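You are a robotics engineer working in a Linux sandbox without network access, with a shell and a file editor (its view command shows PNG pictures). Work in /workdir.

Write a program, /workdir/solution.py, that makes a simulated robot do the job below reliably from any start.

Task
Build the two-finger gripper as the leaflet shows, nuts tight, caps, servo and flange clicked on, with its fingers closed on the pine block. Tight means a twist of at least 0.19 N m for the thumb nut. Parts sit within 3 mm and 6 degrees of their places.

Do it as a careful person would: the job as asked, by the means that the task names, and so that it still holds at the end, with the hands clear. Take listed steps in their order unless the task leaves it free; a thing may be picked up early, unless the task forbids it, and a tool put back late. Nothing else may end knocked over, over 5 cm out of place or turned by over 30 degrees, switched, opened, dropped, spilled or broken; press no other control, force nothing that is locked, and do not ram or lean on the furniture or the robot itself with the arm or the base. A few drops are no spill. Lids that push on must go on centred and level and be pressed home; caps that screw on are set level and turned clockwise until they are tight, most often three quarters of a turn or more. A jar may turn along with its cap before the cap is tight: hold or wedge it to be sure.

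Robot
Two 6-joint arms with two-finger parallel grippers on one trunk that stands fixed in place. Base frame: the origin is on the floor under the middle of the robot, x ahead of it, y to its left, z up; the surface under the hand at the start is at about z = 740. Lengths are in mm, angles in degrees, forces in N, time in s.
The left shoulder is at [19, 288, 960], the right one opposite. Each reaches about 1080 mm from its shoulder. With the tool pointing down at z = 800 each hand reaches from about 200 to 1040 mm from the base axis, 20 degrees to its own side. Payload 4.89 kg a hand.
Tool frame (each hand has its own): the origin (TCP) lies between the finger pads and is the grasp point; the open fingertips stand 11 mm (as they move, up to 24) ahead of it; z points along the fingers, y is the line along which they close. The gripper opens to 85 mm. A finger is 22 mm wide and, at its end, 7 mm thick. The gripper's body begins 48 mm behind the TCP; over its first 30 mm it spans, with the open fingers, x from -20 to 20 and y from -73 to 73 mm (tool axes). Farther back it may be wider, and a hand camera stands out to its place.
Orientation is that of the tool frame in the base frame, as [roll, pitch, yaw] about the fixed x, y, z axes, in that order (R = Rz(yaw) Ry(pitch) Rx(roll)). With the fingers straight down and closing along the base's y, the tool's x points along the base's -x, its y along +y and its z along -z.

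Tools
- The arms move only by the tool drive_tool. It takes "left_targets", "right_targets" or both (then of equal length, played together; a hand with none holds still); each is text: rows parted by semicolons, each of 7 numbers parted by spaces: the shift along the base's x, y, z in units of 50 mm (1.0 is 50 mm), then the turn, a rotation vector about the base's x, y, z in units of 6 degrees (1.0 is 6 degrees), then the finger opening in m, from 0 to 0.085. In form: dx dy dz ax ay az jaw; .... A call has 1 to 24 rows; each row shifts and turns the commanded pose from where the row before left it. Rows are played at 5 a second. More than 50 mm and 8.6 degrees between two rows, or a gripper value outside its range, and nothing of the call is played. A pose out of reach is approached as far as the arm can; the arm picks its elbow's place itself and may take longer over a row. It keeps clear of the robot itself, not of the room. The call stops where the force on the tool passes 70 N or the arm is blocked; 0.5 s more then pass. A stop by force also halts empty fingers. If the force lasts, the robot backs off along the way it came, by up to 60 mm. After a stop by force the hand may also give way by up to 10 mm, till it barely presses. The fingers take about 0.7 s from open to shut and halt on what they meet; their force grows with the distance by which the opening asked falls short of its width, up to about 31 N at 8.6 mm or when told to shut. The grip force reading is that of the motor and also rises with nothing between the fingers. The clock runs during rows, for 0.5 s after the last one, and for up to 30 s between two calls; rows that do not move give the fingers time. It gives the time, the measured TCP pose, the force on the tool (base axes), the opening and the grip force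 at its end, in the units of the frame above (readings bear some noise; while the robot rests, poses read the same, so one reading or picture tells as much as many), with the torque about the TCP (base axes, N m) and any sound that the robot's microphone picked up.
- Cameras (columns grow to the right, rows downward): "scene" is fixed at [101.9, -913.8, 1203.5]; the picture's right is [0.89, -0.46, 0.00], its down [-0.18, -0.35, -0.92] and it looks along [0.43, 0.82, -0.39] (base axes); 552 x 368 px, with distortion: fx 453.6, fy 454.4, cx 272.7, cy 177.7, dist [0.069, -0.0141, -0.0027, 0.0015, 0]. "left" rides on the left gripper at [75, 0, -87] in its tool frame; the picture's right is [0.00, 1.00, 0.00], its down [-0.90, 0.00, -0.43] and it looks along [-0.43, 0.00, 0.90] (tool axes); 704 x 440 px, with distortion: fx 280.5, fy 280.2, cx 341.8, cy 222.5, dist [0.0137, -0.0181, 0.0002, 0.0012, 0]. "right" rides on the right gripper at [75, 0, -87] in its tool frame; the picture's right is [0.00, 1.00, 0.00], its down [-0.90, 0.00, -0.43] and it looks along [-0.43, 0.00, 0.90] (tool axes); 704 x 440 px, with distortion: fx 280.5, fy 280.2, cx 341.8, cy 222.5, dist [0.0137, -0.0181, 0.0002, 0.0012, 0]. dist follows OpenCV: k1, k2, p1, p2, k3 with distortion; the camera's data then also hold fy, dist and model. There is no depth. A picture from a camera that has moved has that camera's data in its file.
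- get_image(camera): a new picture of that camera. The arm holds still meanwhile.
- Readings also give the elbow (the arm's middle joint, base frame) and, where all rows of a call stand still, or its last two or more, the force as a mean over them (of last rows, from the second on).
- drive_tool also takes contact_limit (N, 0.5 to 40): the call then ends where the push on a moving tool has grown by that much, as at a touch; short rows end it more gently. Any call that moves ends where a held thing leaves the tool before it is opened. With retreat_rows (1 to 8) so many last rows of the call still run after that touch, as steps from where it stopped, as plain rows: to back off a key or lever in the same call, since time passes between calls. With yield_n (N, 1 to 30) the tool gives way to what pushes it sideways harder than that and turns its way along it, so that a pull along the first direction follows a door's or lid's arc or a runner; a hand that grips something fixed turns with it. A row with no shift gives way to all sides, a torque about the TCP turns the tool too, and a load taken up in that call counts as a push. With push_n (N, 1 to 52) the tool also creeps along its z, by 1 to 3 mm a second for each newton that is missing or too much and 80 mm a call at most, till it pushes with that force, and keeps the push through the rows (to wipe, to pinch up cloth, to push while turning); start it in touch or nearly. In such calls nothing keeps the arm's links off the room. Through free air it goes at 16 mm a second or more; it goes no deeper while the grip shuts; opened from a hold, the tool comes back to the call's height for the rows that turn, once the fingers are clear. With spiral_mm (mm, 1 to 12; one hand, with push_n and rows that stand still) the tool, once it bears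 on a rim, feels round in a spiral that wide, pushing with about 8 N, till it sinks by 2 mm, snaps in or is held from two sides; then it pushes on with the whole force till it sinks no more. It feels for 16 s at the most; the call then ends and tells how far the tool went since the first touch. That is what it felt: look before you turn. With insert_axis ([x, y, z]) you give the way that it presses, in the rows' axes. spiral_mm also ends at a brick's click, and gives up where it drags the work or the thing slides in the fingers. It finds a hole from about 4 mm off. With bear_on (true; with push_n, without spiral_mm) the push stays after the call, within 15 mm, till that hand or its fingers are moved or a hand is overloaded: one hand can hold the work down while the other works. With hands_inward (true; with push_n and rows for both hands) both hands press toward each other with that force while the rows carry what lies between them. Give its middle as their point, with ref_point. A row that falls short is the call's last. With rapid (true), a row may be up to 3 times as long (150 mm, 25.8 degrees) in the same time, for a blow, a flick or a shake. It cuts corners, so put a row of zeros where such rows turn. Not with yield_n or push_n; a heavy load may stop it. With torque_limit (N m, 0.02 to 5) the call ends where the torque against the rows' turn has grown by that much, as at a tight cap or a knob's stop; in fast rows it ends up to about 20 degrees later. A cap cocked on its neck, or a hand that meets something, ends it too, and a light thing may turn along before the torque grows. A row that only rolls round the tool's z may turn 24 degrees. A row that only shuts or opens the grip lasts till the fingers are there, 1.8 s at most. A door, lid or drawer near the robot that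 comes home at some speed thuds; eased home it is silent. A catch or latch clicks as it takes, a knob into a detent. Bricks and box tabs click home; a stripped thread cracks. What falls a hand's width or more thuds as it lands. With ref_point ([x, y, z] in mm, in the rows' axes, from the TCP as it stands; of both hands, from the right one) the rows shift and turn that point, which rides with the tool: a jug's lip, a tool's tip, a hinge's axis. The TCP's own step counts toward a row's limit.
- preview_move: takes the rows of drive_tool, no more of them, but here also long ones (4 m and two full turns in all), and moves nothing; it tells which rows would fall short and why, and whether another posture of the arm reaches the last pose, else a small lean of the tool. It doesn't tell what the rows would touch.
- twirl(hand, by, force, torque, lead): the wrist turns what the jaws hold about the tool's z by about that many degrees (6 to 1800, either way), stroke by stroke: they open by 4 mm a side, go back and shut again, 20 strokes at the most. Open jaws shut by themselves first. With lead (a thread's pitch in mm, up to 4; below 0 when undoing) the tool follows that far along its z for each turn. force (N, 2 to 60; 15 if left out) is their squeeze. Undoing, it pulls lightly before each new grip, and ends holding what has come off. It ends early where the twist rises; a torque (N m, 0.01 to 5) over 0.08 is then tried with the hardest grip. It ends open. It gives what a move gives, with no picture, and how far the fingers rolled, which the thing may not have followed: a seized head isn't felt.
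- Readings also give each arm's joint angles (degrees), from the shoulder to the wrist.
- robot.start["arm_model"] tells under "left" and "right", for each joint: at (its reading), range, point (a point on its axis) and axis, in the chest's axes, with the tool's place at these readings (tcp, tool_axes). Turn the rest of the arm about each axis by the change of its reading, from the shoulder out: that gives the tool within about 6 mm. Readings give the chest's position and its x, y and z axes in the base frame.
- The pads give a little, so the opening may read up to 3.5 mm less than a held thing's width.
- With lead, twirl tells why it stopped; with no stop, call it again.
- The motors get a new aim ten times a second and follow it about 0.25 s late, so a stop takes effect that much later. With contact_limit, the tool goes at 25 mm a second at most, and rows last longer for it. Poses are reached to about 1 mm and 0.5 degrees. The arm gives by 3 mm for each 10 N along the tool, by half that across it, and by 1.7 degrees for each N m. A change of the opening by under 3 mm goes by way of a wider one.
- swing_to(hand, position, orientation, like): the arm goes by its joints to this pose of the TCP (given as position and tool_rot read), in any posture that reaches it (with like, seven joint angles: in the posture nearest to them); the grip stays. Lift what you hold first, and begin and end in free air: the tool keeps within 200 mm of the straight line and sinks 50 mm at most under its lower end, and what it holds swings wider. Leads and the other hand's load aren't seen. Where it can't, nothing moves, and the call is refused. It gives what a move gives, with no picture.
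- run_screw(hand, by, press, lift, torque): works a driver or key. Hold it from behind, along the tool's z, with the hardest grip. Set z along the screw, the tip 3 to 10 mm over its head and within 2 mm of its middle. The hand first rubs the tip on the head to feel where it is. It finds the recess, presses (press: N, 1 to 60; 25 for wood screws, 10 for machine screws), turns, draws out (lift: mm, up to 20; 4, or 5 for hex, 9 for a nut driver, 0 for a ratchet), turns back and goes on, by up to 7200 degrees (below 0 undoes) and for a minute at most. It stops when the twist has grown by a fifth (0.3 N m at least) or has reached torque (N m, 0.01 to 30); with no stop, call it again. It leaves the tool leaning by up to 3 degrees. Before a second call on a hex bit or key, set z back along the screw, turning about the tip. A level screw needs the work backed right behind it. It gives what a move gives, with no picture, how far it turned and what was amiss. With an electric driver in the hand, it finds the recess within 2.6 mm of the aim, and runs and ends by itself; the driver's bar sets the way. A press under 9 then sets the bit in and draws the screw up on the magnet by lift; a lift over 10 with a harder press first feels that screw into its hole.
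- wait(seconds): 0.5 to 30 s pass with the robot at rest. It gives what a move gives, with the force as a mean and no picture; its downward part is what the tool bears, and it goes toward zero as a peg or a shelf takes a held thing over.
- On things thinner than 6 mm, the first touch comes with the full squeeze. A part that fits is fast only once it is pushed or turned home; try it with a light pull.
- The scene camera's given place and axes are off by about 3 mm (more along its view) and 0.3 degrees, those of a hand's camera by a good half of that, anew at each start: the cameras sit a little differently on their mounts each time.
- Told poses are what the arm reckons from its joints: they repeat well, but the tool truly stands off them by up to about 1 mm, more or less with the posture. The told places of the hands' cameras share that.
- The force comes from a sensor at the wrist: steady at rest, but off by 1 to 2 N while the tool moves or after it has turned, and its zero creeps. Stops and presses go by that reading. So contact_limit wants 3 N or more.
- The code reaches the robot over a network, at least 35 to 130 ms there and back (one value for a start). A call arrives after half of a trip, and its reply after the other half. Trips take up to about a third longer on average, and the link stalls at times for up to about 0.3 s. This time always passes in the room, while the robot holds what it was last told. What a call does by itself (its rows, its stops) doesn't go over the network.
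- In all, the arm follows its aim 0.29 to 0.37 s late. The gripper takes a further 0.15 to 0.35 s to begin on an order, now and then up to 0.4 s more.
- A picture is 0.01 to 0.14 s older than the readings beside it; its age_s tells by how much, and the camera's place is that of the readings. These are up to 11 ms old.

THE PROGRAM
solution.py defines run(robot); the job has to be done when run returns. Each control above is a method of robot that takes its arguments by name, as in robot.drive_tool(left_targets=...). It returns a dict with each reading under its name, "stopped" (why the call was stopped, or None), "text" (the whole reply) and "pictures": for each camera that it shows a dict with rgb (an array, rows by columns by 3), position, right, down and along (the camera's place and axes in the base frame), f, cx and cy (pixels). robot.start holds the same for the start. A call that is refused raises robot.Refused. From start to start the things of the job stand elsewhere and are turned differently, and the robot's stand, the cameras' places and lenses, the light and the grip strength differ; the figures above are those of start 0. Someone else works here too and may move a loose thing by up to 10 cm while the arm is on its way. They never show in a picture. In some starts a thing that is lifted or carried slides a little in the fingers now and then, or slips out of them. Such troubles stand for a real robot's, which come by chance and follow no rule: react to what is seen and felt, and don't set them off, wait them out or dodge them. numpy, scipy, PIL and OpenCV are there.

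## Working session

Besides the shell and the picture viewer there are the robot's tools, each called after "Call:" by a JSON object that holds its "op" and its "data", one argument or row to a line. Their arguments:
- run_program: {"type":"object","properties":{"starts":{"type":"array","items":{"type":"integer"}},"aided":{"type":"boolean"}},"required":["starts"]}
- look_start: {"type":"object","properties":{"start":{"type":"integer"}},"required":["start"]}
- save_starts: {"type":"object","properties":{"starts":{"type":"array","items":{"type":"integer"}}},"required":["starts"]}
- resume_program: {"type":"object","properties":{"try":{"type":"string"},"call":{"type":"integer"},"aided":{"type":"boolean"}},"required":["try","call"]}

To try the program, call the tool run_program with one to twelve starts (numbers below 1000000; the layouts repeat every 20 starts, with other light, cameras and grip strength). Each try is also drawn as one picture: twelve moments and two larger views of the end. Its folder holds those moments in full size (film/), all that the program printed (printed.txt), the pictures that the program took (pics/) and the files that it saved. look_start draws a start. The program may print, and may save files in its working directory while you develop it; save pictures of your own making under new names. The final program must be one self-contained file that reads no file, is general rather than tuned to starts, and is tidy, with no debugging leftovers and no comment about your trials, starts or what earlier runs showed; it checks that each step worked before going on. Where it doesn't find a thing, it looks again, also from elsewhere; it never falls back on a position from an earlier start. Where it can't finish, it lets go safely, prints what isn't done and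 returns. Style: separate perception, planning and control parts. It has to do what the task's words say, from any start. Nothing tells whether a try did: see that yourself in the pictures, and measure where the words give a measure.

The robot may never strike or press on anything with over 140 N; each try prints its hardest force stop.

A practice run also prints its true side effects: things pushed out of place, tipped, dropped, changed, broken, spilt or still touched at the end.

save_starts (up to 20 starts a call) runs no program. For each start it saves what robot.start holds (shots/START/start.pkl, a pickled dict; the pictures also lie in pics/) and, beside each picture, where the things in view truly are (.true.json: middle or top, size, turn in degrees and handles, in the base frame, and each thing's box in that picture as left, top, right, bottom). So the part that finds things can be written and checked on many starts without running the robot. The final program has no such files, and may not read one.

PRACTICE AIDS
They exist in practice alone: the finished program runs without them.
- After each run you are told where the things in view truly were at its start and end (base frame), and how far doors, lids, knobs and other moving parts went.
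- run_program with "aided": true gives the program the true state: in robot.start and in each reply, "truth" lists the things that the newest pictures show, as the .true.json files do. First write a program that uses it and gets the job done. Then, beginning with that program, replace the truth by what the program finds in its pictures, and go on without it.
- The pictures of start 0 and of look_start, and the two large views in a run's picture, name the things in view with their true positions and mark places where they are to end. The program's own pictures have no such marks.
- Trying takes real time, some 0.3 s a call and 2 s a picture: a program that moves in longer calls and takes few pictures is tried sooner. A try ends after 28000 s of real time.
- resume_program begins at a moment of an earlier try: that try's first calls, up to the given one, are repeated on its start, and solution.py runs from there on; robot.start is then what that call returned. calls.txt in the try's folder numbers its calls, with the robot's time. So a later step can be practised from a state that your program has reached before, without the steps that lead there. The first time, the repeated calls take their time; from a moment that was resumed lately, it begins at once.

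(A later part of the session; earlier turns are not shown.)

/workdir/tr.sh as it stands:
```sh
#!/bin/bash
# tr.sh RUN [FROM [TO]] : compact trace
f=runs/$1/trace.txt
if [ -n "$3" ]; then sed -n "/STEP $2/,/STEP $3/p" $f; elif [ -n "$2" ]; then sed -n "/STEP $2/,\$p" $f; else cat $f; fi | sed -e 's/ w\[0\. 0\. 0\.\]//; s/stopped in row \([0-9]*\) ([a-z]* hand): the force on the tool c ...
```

```bash
cd /workdir; for d in runs/036_start*; do echo "$d: $(grep TROUBLE $d/trace.txt | sed 's/TROUBLE //; s/the //' | tr '\n' ';')"; grep ' finger [rb]' $d/trace.txt | tail -2 | tr '\n' ' '; echo; done; W=200 ./tr.sh 036_start123 "pine block" end | head -30
```

```text
runs/036_start112: 146 drive pinion has slipped;211 thumb nut has slipped;339 red finger was put down;484 finger pad has slipped;
 finger red [31.    0.02  1.  ]  finger blue [30.32  0.49  1.  ] 
runs/036_start113: 311 blue finger has slipped;385 pivot cap has slipped;420 pivot cap has slipped;547 finger pad was put down;
 finger red [31.34  0.02  1.  ]  finger blue [30.56  0.6   1.  ] 
runs/036_start114: 65 red gear link was put down;129 plain link has slipped;181 plain link was put down;480 pivot cap was put down;549 finger pad was put down;569 finger pad has slipped;599 finger pad was put down;
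 finger red [30.31 -0.01  1.  ]  finger blue [31.78  0.8   1.  ] 
runs/036_start115: 64 red gear link was put down;190 gear cover has slipped;361 blue finger has slipped;
 finger red [30.63 -0.17  1.  ]  finger blue [30.27  0.66  1.  ] 
runs/036_start116: 464 pine block has shifted in the jaws;469 pine block was put down;
 finger red [31.52 -0.09  1.  ]  finger blue [29.67  0.85  1.  ] 
runs/036_start117: 127 plain link was put down;188 gear cover has slipped;221 gear cover was put down;291 thumb nut has slipped;321 thumb nut was put down;477 pivot cap couldn't be taken;
 finger red [31.46 -0.14  1.  ]  finger blue [31.86  0.9   1.  ] 
runs/036_start118: 240 flange has slipped;271 flange was put down;354 red finger was put down;374 red finger has slipped;403 red finger has slipped;431 red finger has slipped;643 pine block has shifted in the jaws;648 pine block was put down;
 finger red [30.11  0.3   1.  ]  finger blue [31.39  0.58  1.  ] 
runs/036_start119: 232 flange was put down;
 finger red [31.38  0.43  1.  ]  finger blue [31.48  0.23  1.  ] 
runs/036_start120: 183 thumb nut has slipped;211 thumb nut has slipped;
 finger red [31.31  0.12  1.  ]  finger blue [29.68  0.65  1.  ] 
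runs/036_start121: 
 finger red [31.44 -0.02  1.  ]  finger blue [31.39  0.66  1.  ] 
runs/036_start122: 85 blue gear link was put down;
 finger red [30.86 -0.11  1.  ]  finger blue [31.19  0.79  1.  ] 
runs/036_start123: 128 plain link was put down;261 flange has slipped;291 flange was put down;379 blue finger has slipped;546 finger pad was put down;
 finger red [30.61  0.11  1.  ]  finger blue [31.87  0.55  1.  ] 
STEP pine block call 578 real 1758 cpu 123
 pick right [ 652.94 -506.57 785.52] yaw 3 tilt 0 cost 5.2 gap 6 pinch [ 0. 0. 62.] 0 
 580 t1337.6 r n14 d[ 112.27 -357.01 15.3 ] w[ -0.13 0.05 -85.87] j85.0 -> [ 652.8 -506.2 875.9] y2.8 F [-1.2, -0.5, -1.2] o 84.8 0.1 
 581 LOOK 126 ['look_from', 'approach', 'do', 'build']
 pick right [ 653.14 -506.56 785.52] yaw 2 tilt 0 cost 2.5 gap 6 pinch [ 0. 0. 62.] 0 
 583 t1339.7 r n4 d[ 0.19 0.02 -15. ] w[ 0. 0. -0.48] j67.0 -> [ 652.8 -507.2 860.8] y2.3 F [-2.3, -2.8, -1.1] o 66.8 0.0 
 settled [0.34 0.64 0.77] [-0.1 0.1 0.05]
 584 t1342.0 r n8 d[ 0. 0. -39.23] j67.0 {'cl': 5.0} -> [ 653.1 -506.9 822. ] y2.3 F [1.0, 0.6, -0.4] o 66.8 0.1 
 585 t1344.0 r n3 d[0. 0. 0.] j43.0 -> [ 653.1 -506.8 822.1] y2.3 F [0.5, 0.6, -0.2] o 54.8 41.6 
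 586 LOOK 127 ['take', 'do', 'build', 'stepwise']
 held [ 0.89 -0. -0.44 0.05 0.37 -0.09] 0.76
 587 t1345.4 r n2 d[ 0. 0. 14.] j43.0 {'cl': 14} -> [ 652.9 -507. 835.5] y2.3 F [0.2, 0.4, -2.1] o 54.8 41.9 
 588 t1349.4 r n16 d[-158.23 187.04 10.96] w[ 0.21 -0.39 87.71] j43.0 -> [ 494. -319.4 846.4] y90.0 F [0.6, 1.3, -1.4] o 54.8 40.9 
 589 LOOK 128 ['look_at_load', 'mount', 'do', 'build']
 held [ 0.14 -0.01 -0.21 0.04 -0.29 -0.03] 0.79
 followed [ 0.14 -0.01 -0.21 0.04 -0.29 -0.03] 0.79
 590 t1353.2 r n13 d[ 0.17 144.94 29.91] w[-0.29 -0.04 0.03] j43.0 -> [ 494.3 -174.4 876.2] y89.9 F [1.2, 1.8, -1.5] o 54.8 42.4 
 591 t1354.7 r n4 d[ 0. 0. -19.] j43.0 {'cl': 12} -> [ 493.6 -174.6 857.4] y89.9 F [-0.2, 1.0, -1.5] o 54.8 41.4 
 592 LOOK 129 ['look_at_load', 'line_up', 'h', 'mount']
 held [ 0.11 -0. -0. -0.05 -0.1 0.15] 0.69
 followed [ 0.06 -0. 0.02 -0.04 -0.09 0.15] 0.70
 bed [-0.13 0.11 0.07 0.02 0.02 -0.03] 0.80
 goal [ 494.66 -175.18 832.8 ] 89.87 tilt 0.21
 593 t1355.9 r n1 d[-0.08 0.04 -4.95] w[-0.07 0.06 -0.17] j43.0 -> [ 494. -174.8 852.3] y89.9 F [-0.4, 0.7, -2.6] o 54.8 41.4 
 594 t1356.8 r n1 d[ 0.53 -0.3 0. ] w[-0.24 0.14 -0.02] j43.0 -> [ 493.9 -174.6 851.6] y89.9 F [-0.5, 0.1, -2.6] o 54.8 41.9 
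 settled [ 0.76 -0.58 0.9 ] [ 0.2 0.27 -0.03]
 595 t1360.2 r n12 d[ 0. 0. -22.8] j43.0 {'cl': 7} -> [ 494.1 -174.9 832.4] y90.0 F [0.6, 0.4, -1.8] o 54.8 42.0 STOP r12 
 596 t1361.6 r n1 d[0. 0. 0.] j61.0 -> [ 494.1 -174.8 832.5] y90.0 F [0.9, -0.1, -0.3] o 61.2 0.0 
 597 t1362.9 r n3 d[-0.21 0. 40. ] j61.0 -> [ 494.2 -175. 872.2] y90.0 F [0.7, 0.2, -0.3] o 61.2 0.1 
 598 t1365.1 r n4 d[ 0.97 -0.58 15.39] w[ 0.2 0.27 -0.03] j85.0 -> [ 495.5 -175.7 887.4] y90.0 F [0.8, 0.5, 0.0] o 85.2 0.0 
```

```bash
cd /workdir; for r in 116 118; do W=200 ./tr.sh 036_start$r "pine block" end | sed -n '/LOOK.*take/,/was put down/p' | head -20; echo; done; W=210 ./tr.sh 036_start118 "red finger" "blue finger" | grep -v "LOOK\|settled" | head -90
```

```text
 461 LOOK 93 ['take', 'do', 'build', 'stepwise']
 held [ 0.55 0.01 -0.78 -0.1 0.66 0.02] 0.71
 462 t1042.4 r n2 d[ 0. 0. 14.] j43.0 {'cl': 14} -> [ 474.4 -352. 836.5] y155.2 F [-0.1, -0.5, -3.0] o 55.2 37.7 
 463 t1045.9 r n14 d[120.46 181.52 10.81] w[ 0.69 0.1 -65.18] j43.0 -> [ 594.8 -170.1 848.6] y90.3 F [-1.2, -0.9, 4.6] o 54.8 37.8 
 464 LOOK 94 ['look_at_load', 'mount', 'do', 'build']
 held [-0.83 -0.09 -0.08 0.01 0.21 -0.08] 0.12
 followed [-0.83 -0.09 -0.08 0.01 0.21 -0.08] 0.12
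TROUBLE 464 the pine block has shifted in the jaws
 466 t1048.5 r n6 d[-25.02 -40.66 15. ] w[ 0. 0. -0.04] j43.0 -> [ 569.9 -210.6 861.6] y90.3 F [-0.1, 0.4, -2.1] o 54.8 38.0 
 467 t1050.4 r n14 d[ 0. 0. -41.] j43.0 {'cl': 4} -> [ 570. -210.4 848.5] y90.3 F [-0.1, -0.5, -1.7] o 54.8 37.8 STOP r7 
 468 t1051.7 r n1 d[0. 0. 0.] j61.0 -> [ 570. -210.4 848.6] y90.3 F [0.1, 0.0, 0.3] o 61.6 0.0 
 469 t1053.0 r n3 d[ 0.07 -0.46 40. ] j61.0 -> [ 570.7 -211.6 888.8] y90.3 F [0.0, -0.1, -0.5] o 61.6 0.1 
TROUBLE 469 the pine block was put down
 495 LOOK 102 ['take', 'do', 'build', 'stepwise']
 held [ 0.97 -0. -0.84 0.07 0.45 -0.08] 0.70
 496 t1126.2 r n2 d[ 0. 0. 14.] j43.0 {'cl': 14} -> [ 570.2 -221.4 836.1] y-89.7 F [0.7, 0.2, -3.4] o 54.8 37.4 
 497 t1131.7 r n24 d[23.33 49.29 11.4 ] w[ 0.13 -0.3 172. ] j43.0 -> [ 594.5 -172.8 847.2] y82.2 F [-0.1, -3.7, -2.9] o 54.8 37.7 
 498 t1133.0 r n3 d[ 1.06 2.24 -0.64] w[0.02 0.01 7.82] j43.0 -> [ 595.4 -170.9 846.4] y90.0 F [-0.8, -3.8, -3.2] o 54.8 37.4 
 499 LOOK 103 ['look_at_load', 'mount', 'do', 'build']
 held [ 0.1 -0.03 -0.17 0.07 -0.06 -0.04] 0.71

 639 LOOK 137 ['take', 'do', 'build', 'stepwise']
 held [ 1.07 0.13 -0.32 -0.03 0.31 0.18] 0.77
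 640 t1575.5 r n2 d[ 0. 0. 14.] j43.0 {'cl': 14} -> [ 503.3 -452.1 835.1] y179.2 F [-0.4, 0.7, -2.5] o 55.3 29.1 
 641 t1581.1 r n24 d[ 27.03 149.44 11.62] w[ -0.14 -0.05 175.05] j43.0 -> [ 529.7 -302.3 846.9] y-5.5 F [4.8, 0.6, -3.5] o 55.3 28.7 
 642 t1584.7 r n14 d[14.74 81.51 -0.77] w[ 0.1 -0.05 95.48] j43.0 -> [ 543.9 -220.6 846.4] y90.0 F [7.6, 3.4, -3.8] o 54.7 28.2 
 643 LOOK 138 ['look_at_load', 'mount', 'do', 'build']
 held [-0.5 -0.04 -0.05 -0. 0.12 0.07] 0.12
 followed [-0.5 -0.04 -0.05 -0. 0.12 0.07] 0.12
TROUBLE 643 the pine block has shifted in the jaws
 645 t1587.8 r n7 d[ -4.84 -50.12 15. ] w[0. 0. 0.08] j43.0 -> [ 539.6 -270.5 860.8] y90.0 F [6.6, 3.3, -5.6] o 54.7 29.0 
 646 t1589.9 r n14 d[ 0. 0. -41.] j43.0 {'cl': 4} -> [ 540.1 -270.7 846.7] y90.0 F [0.7, 0.6, -2.9] o 54.7 28.8 STOP r7 
 647 t1591.2 r n1 d[0. 0. 0.] j61.0 -> [ 539.6 -271.1 846.8] y90.0 F [-0.2, 0.5, 0.0] o 61.6 0.1 
 648 t1592.4 r n2 d[ 0.02 -0.36 40. ] j61.0 -> [ 539.1 -270.9 886.4] y90.0 F [0.0, -0.7, -1.4] o 61.6 0.0 
TROUBLE 648 the pine block was put down
 673 LOOK 146 ['take', 'do', 'build', 'stepwise']
 held [ 0.96 0.21 -0.4 -0.03 0.31 -0.05] 0.73
 674 t1668.3 r n2 d[ 0. 0. 14.] j43.0 {'cl': 14} -> [ 539.9 -286.6 834.9] y90.0 F [0.3, 0.4, -3.2] o 54.7 28.2 
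 675 t1670.5 r n7 d[ 5.96 67.35 10.53] w[ 0.31 -0.27 -0.03] j43.0 -> [ 545.6 -219.8 845.7] y90.0 F [0.3, 0.3, -3.3] o 54.7 29.3 
 676 LOOK 147 ['look_at_load', 'mount', 'do', 'build']
 held [ 0.05 -0.02 0.05 -0.01 0.02 -0.03] 0.77

STEP red finger call 332 real 1228 cpu 60
 333 t947.5 r n24 d[-141.23 -771. 117.42] w[ -0.51 1.37 -139.02] j85.0 -> [ 416.3 -654.5 984.5] y-48.8 F [-3.8, -1.7, 2.5] o 85.1 0.1 
 334 t949.1 r n4 d[ -6.42 -35.05 54. ] w[ 0.07 0.05 -6.32] j85.0 -> [ 410.2 -689.1 1038.6] y-55.1 F [-4.6, -2.1, 2.6] o 85.1 0.1 
 335 t954.5 l n20 d[ 90.22 -650.61 -190. ] w[ 0. 0. -55.35] j85.0 -> [501. 40. 849.5] y-0.2 F [-2.4, 0.6, -1.2] o 85.1 0.2 
 bed [ 0.16 -0.18 -0.07 0.03 -0.18 0.05] 0.87
 swing red gear link 1 -42.2 -> -42.2
 swing red plain link 1 -41.9 -> -41.9
 337 t960.3 l n20 d[ 95.84 -14.28 0. ] w[ 0. 0. -135.] j85.0 -> [596.6 26.5 849.4] y-135.4 F [-2.8, 0.1, 2.6] o 85.1 0.0 
 bed [ 0.38 0.06 -0.19 0.04 -0.05 0.02] 0.86
 swing blue gear link 1 41.8 -> 41.6
 swing blue plain link 1 41.5 -> 41.3
 339 t966.8 l n24 d[-147.56 527.33 11.16] w[ 0. 0. 150.97] j85.0 -> [449.5 553.5 860.9] y15.6 F [-2.6, -0.2, -1.3] o 85.1 0.1 
 340 t969.1 l n8 d[-38.49 137.56 178.84] w[ 0. 0. 39.38] j85.0 -> [ 410.9 690.2 1039.3] y54.7 F [-2.4, 0.3, -3.2] o 85.1 0.2 
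 pick right [ 396.91 -464.4 754.62] yaw -84 tilt 12 cost 41.7 gap 6 pinch [97.14 13.9 14.15] 180 RELAY
 342 t972.8 r n12 d[ -27.17 284.05 -207.89] w[-11.14 -4.14 -28.72] j85.0 -> [ 383.2 -405.3 831. ] y-83.5 F [-5.2, -2.4, 4.3] o 85.1 0.1 
 pick right [ 397.47 -464.4 754.62] yaw -84 tilt 12 cost 39.3 gap 6 pinch [97.14 13.9 14.15] 180 RELAY
 345 t975.1 r n5 d[ 0.97 -5.2 -24.45] w[0. 0. 0.15] j19.0 -> [ 383.9 -410.5 806.5] y-83.7 F [-5.8, -3.3, 3.9] o 18.8 0.2 
 346 t977.2 r n7 d[ 0.68 -6.27 -29.68] j19.0 {'cl': 5.0} -> [ 384.9 -416.8 777.3] y-83.7 F [1.0, 0.5, -0.1] o 18.8 0.1 
 347 t979.0 r n3 d[0. 0. 0.] j0.0 -> [ 384.9 -416.8 777.3] y-83.7 F [1.5, 0.5, -0.2] o 8.0 28.9 
 held [ 1.12 0.11 0.01 -0. 0.1 -0.24] 0.71
 349 t980.5 r n2 d[ 0. 0. 14.] j0.0 {'cl': 14} -> [ 385. -416.6 790.7] y-83.7 F [-0.4, 0.1, -2.0] o 8.0 29.3 
 351 t985.8 r n18 d[ 3.61 125.9 0.22] w[-0.17 0.2 23.89] j0.0 -> [ 388. -291.5 791.1] y-59.7 F [-0.1, 0.0, -1.5] o 8.0 28.4 
 352 t987.9 r n6 d[ 0. 0. -16.] j0.0 {'cl': 4} -> [ 388.4 -291.3 777.5] y-59.7 F [0.1, 1.1, -0.5] o 8.0 28.6 STOP r6 
 353 t989.7 r n1 d[0. 0. 0.] j14.0 -> [ 388.4 -291.3 777.5] y-59.7 F [0.1, 1.4, -0.3] o 14.1 0.0 
 354 t990.9 r n2 d[-3.09 5.36 29.35] j14.0 -> [ 385.3 -286. 806.3] y-59.7 F [0.0, 1.5, -0.8] o 14.1 0.1 
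TROUBLE 354 the red finger was put down
 355 t992.0 r n2 d[ 0. 0. 61.74] j14.0 -> [ 385.5 -285.9 868.6] y-59.7 F [0.8, -0.1, -1.3] o 14.1 0.0 
 356 t996.0 r n12 d[ 45.18 -44.87 70. ] w[ 5.71 9.84 59.76] j85.0 -> [ 430. -330.8 938.6] y-0.1 F [2.0, 1.6, -2.2] o 85.1 0.1 
 358 t1000.6 r n18 d[ -4.18 -13.83 -80. ] w[ 0. 0. 112.83] j85.0 -> [ 425.8 -345.2 858.6] y113.0 F [5.5, 2.4, -4.6] o 85.1 0.1 
 360 t1005.4 r n19 d[-20.7 15.7 0. ] w[ 0. 0. -120.] j85.0 -> [ 405.9 -329.7 858.2] y-7.2 F [1.8, 0.0, -2.5] o 85.1 0.1 
 362 t1010.1 r n19 d[23.95 10.08 0. ] w[ 0. 0. -120.] j85.0 -> [ 429.4 -318.6 858.5] y-127.1 F [-1.3, -0.5, -0.3] o 85.1 0.1 
 hunt red finger site [ 420.28 -330.39] -> [ 419.51 -329.77 754.93] bed [ 419.37 -125.17 16.32] tilt 0 low 0.1 grade 0.99
 pick right [ 419.51 -329.77 754.62] yaw -60 tilt 0 cost 17.1 gap 6 pinch [98.6 13.9 13. ] 180 
 365 t1026.3 r n12 d[-38.88 23.39 -27.3 ] w[ 0. 0. 67.08] j85.0 -> [ 389.9 -294.9 831.4] y-60.2 F [0.3, -0.1, -1.0] o 85.1 0.0 
 pick right [ 419.43 -329.84 754.62] yaw -60 tilt 0 cost 15.8 gap 6 pinch [98.6 13.9 13. ] 180 
 368 t1029.2 r n4 d[ -0.19 -0.17 -25. ] w[0. 0. 0.18] j19.0 -> [ 389.5 -294.9 806.1] y-59.7 F [-0.6, 0.2, 0.0] o 18.8 0.0 
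 369 t1030.2 r n1 d[ 0.62 -0.25 0. ] w[-0.04 0.07 -0.17] j19.0 -> [ 390.2 -296.1 805.9] y-59.7 F [-0.5, 1.0, 0.3] o 18.8 0.1 
 370 t1032.2 r n6 d[ 0. 0. -29.59] j19.0 {'cl': 5.0} -> [ 390.2 -295.5 777.1] y-59.7 F [0.6, -1.3, -0.2] o 18.8 0.0 
 371 t1033.9 r n3 d[0. 0. 0.] j0.0 -> [ 390. -295.5 777. ] y-59.9 F [0.2, -1.7, -0.3] o 8.0 28.7 
 held [ 0.7 0.17 0.02 0.01 -0.18 -0.2 ] 0.70
 373 t1035.5 r n2 d[ 0. 0. 14.] j0.0 {'cl': 14} -> [ 389.9 -295.3 791.3] y-59.9 F [-0.7, 0.3, -1.3] o 8.0 28.8 
 374 t1039.0 r n24 d[108.37 245.64 58.47] w[ -0.19 0.09 150. ] j0.0 -> [ 538.4 -254.9 812.1] y7.9 F [3.7, 1.1, -2.1] o 0.0 23.2 STOP stopped in row 13 (right hand): the held thing left the tool; the commanded p
TROUBLE 374 the red finger has slipped
 375 t1040.0 r n1 d[ 0.14 0.02 20. ] j0.0 -> [ 538.5 -255.3 832.8] y7.5 F [1.1, 1.0, -2.7] o 0.0 23.3 
 376 t1041.0 r n1 d[ 0. 0. 36.52] j0.0 -> [ 538.2 -255.3 869.3] y7.5 F [2.1, 0.8, -2.3] o 0.0 22.7 
 377 t1043.8 r n5 d[ 26.78 -26.4 70. ] w[ 0.03 -0.4 -7.9 ] j85.0 -> [ 565.4 -281.8 939.1] y-0.3 F [2.4, 1.1, -2.2] o 85.1 0.2 
 379 t1048.3 r n18 d[ -2.63 13.06 -80. ] w[ 0. 0. -119.44] j85.0 -> [ 562.1 -268.3 858.8] y-119.8 F [-1.0, -0.2, -0.2] o 85.1 0.1 
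 381 t1053.1 r n19 d[-22.37 -13.21 0. ] w[ 0. 0. 120.] j85.0 -> [ 540.9 -282.2 859.4] y0.1 F [2.9, 1.7, -1.6] o 85.1 0.0 
 383 t1057.9 r n19 d[ 22.62 -12.77 0. ] w[ 0. 0. 120.] j85.0 -> [ 563.9 -294.8 859.2] y120.0 F [5.5, 3.2, -3.5] o 85.1 0.0 
 hunt red finger site [ 555.32 -281.28] -> [ 523.58 -295.85 754.94] bed [385.3 -21.15 16.32] tilt 0 low 0.3 grade 1.02
 385 t1075.3 r n24 d[-152.94 -395.7 180. ] w[ 0. 0. -175.82] j85.0 -> [ 410.9 -690.4 1039.2] y-55.5 F [1.4, 0.6, -0.8] o 85.1 0.0 
 386 t1076.4 r n1 d[0. 0. 0.] j85.0 -> [ 411. -690.3 1039. ] y-55.5 F [0.9, 0.9, -1.1] o 85.1 0.0 
 387 t1081.2 l n20 d[ 90.22 -650.61 -190. ] w[ 0. 0. -55.35] j85.0 -> [501.2 39.9 849.5] y-0.5 F [-2.5, 0.6, -2.0] o 85.1 0.1 
 bed [ 0.15 -0.27 0.2 0.02 -0.18 0.05] 0.88
 swing red gear link 1 -42.2 -> -42.1
 swing red plain link 1 -41.9 -> -41.8
 389 t1087.0 l n20 d[ 95.84 -14.28 0. ] w[ 0. 0. -135.] j85.0 -> [596.4 26. 849. ] y-135.7 F [-2.0, 0.0, 2.8] o 85.1 0.0 
 bed [ 0.14 0.22 -0.28 0.03 -0.06 0. ] 0.86
 swing blue gear link 1 41.6 -> 41.6
 swing blue plain link 1 41.3 -> 41.4
 391 t1093.7 l n24 d[-147.56 527.33 11.16] w[ 0. 0. 150.97] j85.0 -> [449.3 553.4 860.8] y15.1 F [-2.8, -0.4, -1.9] o 85.1 0.0 
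 392 t1096.0 l n8 d[-38.49 137.56 178.84] w[ 0. 0. 39.38] j85.0 -> [ 410.8 690. 1039.2] y54.4 F [-2.6, 0.6, -3.6] o 85.1 0.1 
 pick right [ 523.58 -295.85 754.62] yaw 155 tilt 0 cost 18.1 gap 6 pinch [98.6 13.9 13. ] 0 
 394 t1102.5 r n24 d[ -2. 406.46 -207.3 ] w[ 0. 0. 182.79] j85.0 -> [ 408.8 -283.5 831.8] y127.2 F [5.7, 2.9, -3.1] o 85.1 0.0 
 395 t1104.5 r n6 d[71.78 -0.97 0. ] w[ 0. 0. 27.82] j85.0 -> [ 480.3 -284.6 831.7] y154.9 F [5.8, 2.6, -3.2] o 85.1 0.0 
 pick right [ 523.4 -295.78 754.62] yaw 155 tilt 0 cost 13.5 gap 6 pinch [98.6 13.9 13. ] 0 
 398 t1107.3 r n4 d[ -0.16 0.13 -25. ] w[ 0. 0. -0.08] j19.0 -> [ 480.3 -284.8 807. ] y154.9 F [6.2, 2.8, -3.1] o 19.2 0.1 
 399 t1109.5 r n7 d[ 0. 0. -30.69] j19.0 {'cl': 5.0} -> [ 480.7 -284.8 776.3] y154.9 F [0.0, -0.1, -0.5] o 19.2 0.0 
 400 t1111.3 r n3 d[0. 0. 0.] j0.0 -> [ 480.6 -284.8 776.2] y154.9 F [-0.2, 0.2, 0.1] o 8.0 28.9 
 held [ 0.22 0.32 0.07 0.01 0.52 -0.1 ] 0.89
 402 t1112.8 r n2 d[ 0. 0. 14.] j0.0 {'cl': 14} -> [ 480.3 -284.7 790. ] y154.9 F [0.7, 0.1, -0.5] o 8.0 28.3 
 403 t1117.8 r n24 d[ 75.74 149.71 37.87] w[ 0.26 -0.01 -173.67] j0.0 -> [ 601.5 -203.3 819.5] y36.5 F [-1.7, -1.2, 1.2] o 0.0 21.3 STOP stopped in row 19 (right hand): the held thing left the tool; the command
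TROUBLE 403 the red finger has slipped
 404 t1119.0 r n2 d[-0.18 -0.05 20. ] j0.0 -> [ 601.1 -203.5 840.9] y36.9 F [-2.7, -0.5, 0.2] o 0.0 21.4 
 405 t1120.0 r n1 d[ 0. 0. 29.12] j0.0 -> [ 601.2 -203.1 869.6] y36.9 F [-3.5, -0.9, 0.7] o 0.0 20.8 
 406 t1123.4 r n8 d[ 0.59 -65.34 70. ] w[ 0.03 0.53 -36.5 ] j85.0 -> [ 601.4 -268.9 940. ] y0.7 F [-3.1, -1.0, 1.5] o 85.1 0.0 
 408 t1128.0 r n18 d[ -2.93 13.23 -80. ] w[ 0. 0. -118.13] j85.0 -> [ 598.6 -255.4 859.7] y-117.8 F [-7.1, -3.3, 3.3] o 85.1 0.1 
 410 t1132.8 r n19 d[-22.06 -13.72 0. ] w[ 0. 0. 120.] j85.0 -> [ 576.6 -269.3 859.5] y2.0 F [-3.8, -1.4, 1.3] o 85.1 0.0 
 412 t1137.5 r n19 d[ 22.91 -12.25 0. ] w[ 0. 0. 120.] j85.0 -> [ 600. -281.5 859.3] y122.2 F [0.2, 0.4, 0.2] o 85.1 0.0 
 hunt red finger site [ 591.91 -268.69] -> [ 590.67 -273.14 754.81] bed [362.49 45.91 16.2 ] tilt 0 low 0.1 grade 0.98
 414 t1155.0 r n24 d[-189.83 -408.47 180. ] w[ 0. 0. -177.13] j85.0 -> [ 410.8 -690.3 1039.5] y-54.8 F [-4.9, -1.7, 2.0] o 85.1 0.1 
 415 t1156.1 r n2 d[0. 0. 0.] j85.0 -> [ 410.9 -690.2 1039.4] y-54.7 F [-5.1, -1.3, 2.2] o 85.1 0.0 
 416 t1161.0 l n20 d[ 90.22 -650.61 -190. ] w[ 0. 0. -55.35] j85.0 -> [501.1 39.4 848.9] y-1.0 F [-2.4, 0.3, -1.2] o 85.1 0.1 
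 bed [ 0.09 -0.03 0.04 0.02 -0.17 0.03] 0.88
 swing red gear link 1 -42.1 -> -42.1
 swing red plain link 1 -41.8 -> -41.8
 418 t1166.7 l n20 d[ 95.84 -14.28 0. ] w[ 0. 0. -135.] j85.0 -> [596.7 25.5 849.3] y-136.0 F [-2.4, 0.4, 2.9] o 85.1 0.0 
 bed [ 0.29 0.31 -0.21 0.05 -0.05 0.02] 0.86
 swing blue gear link 1 41.6 -> 41.6
 swing blue plain link 1 41.4 -> 41.3
```

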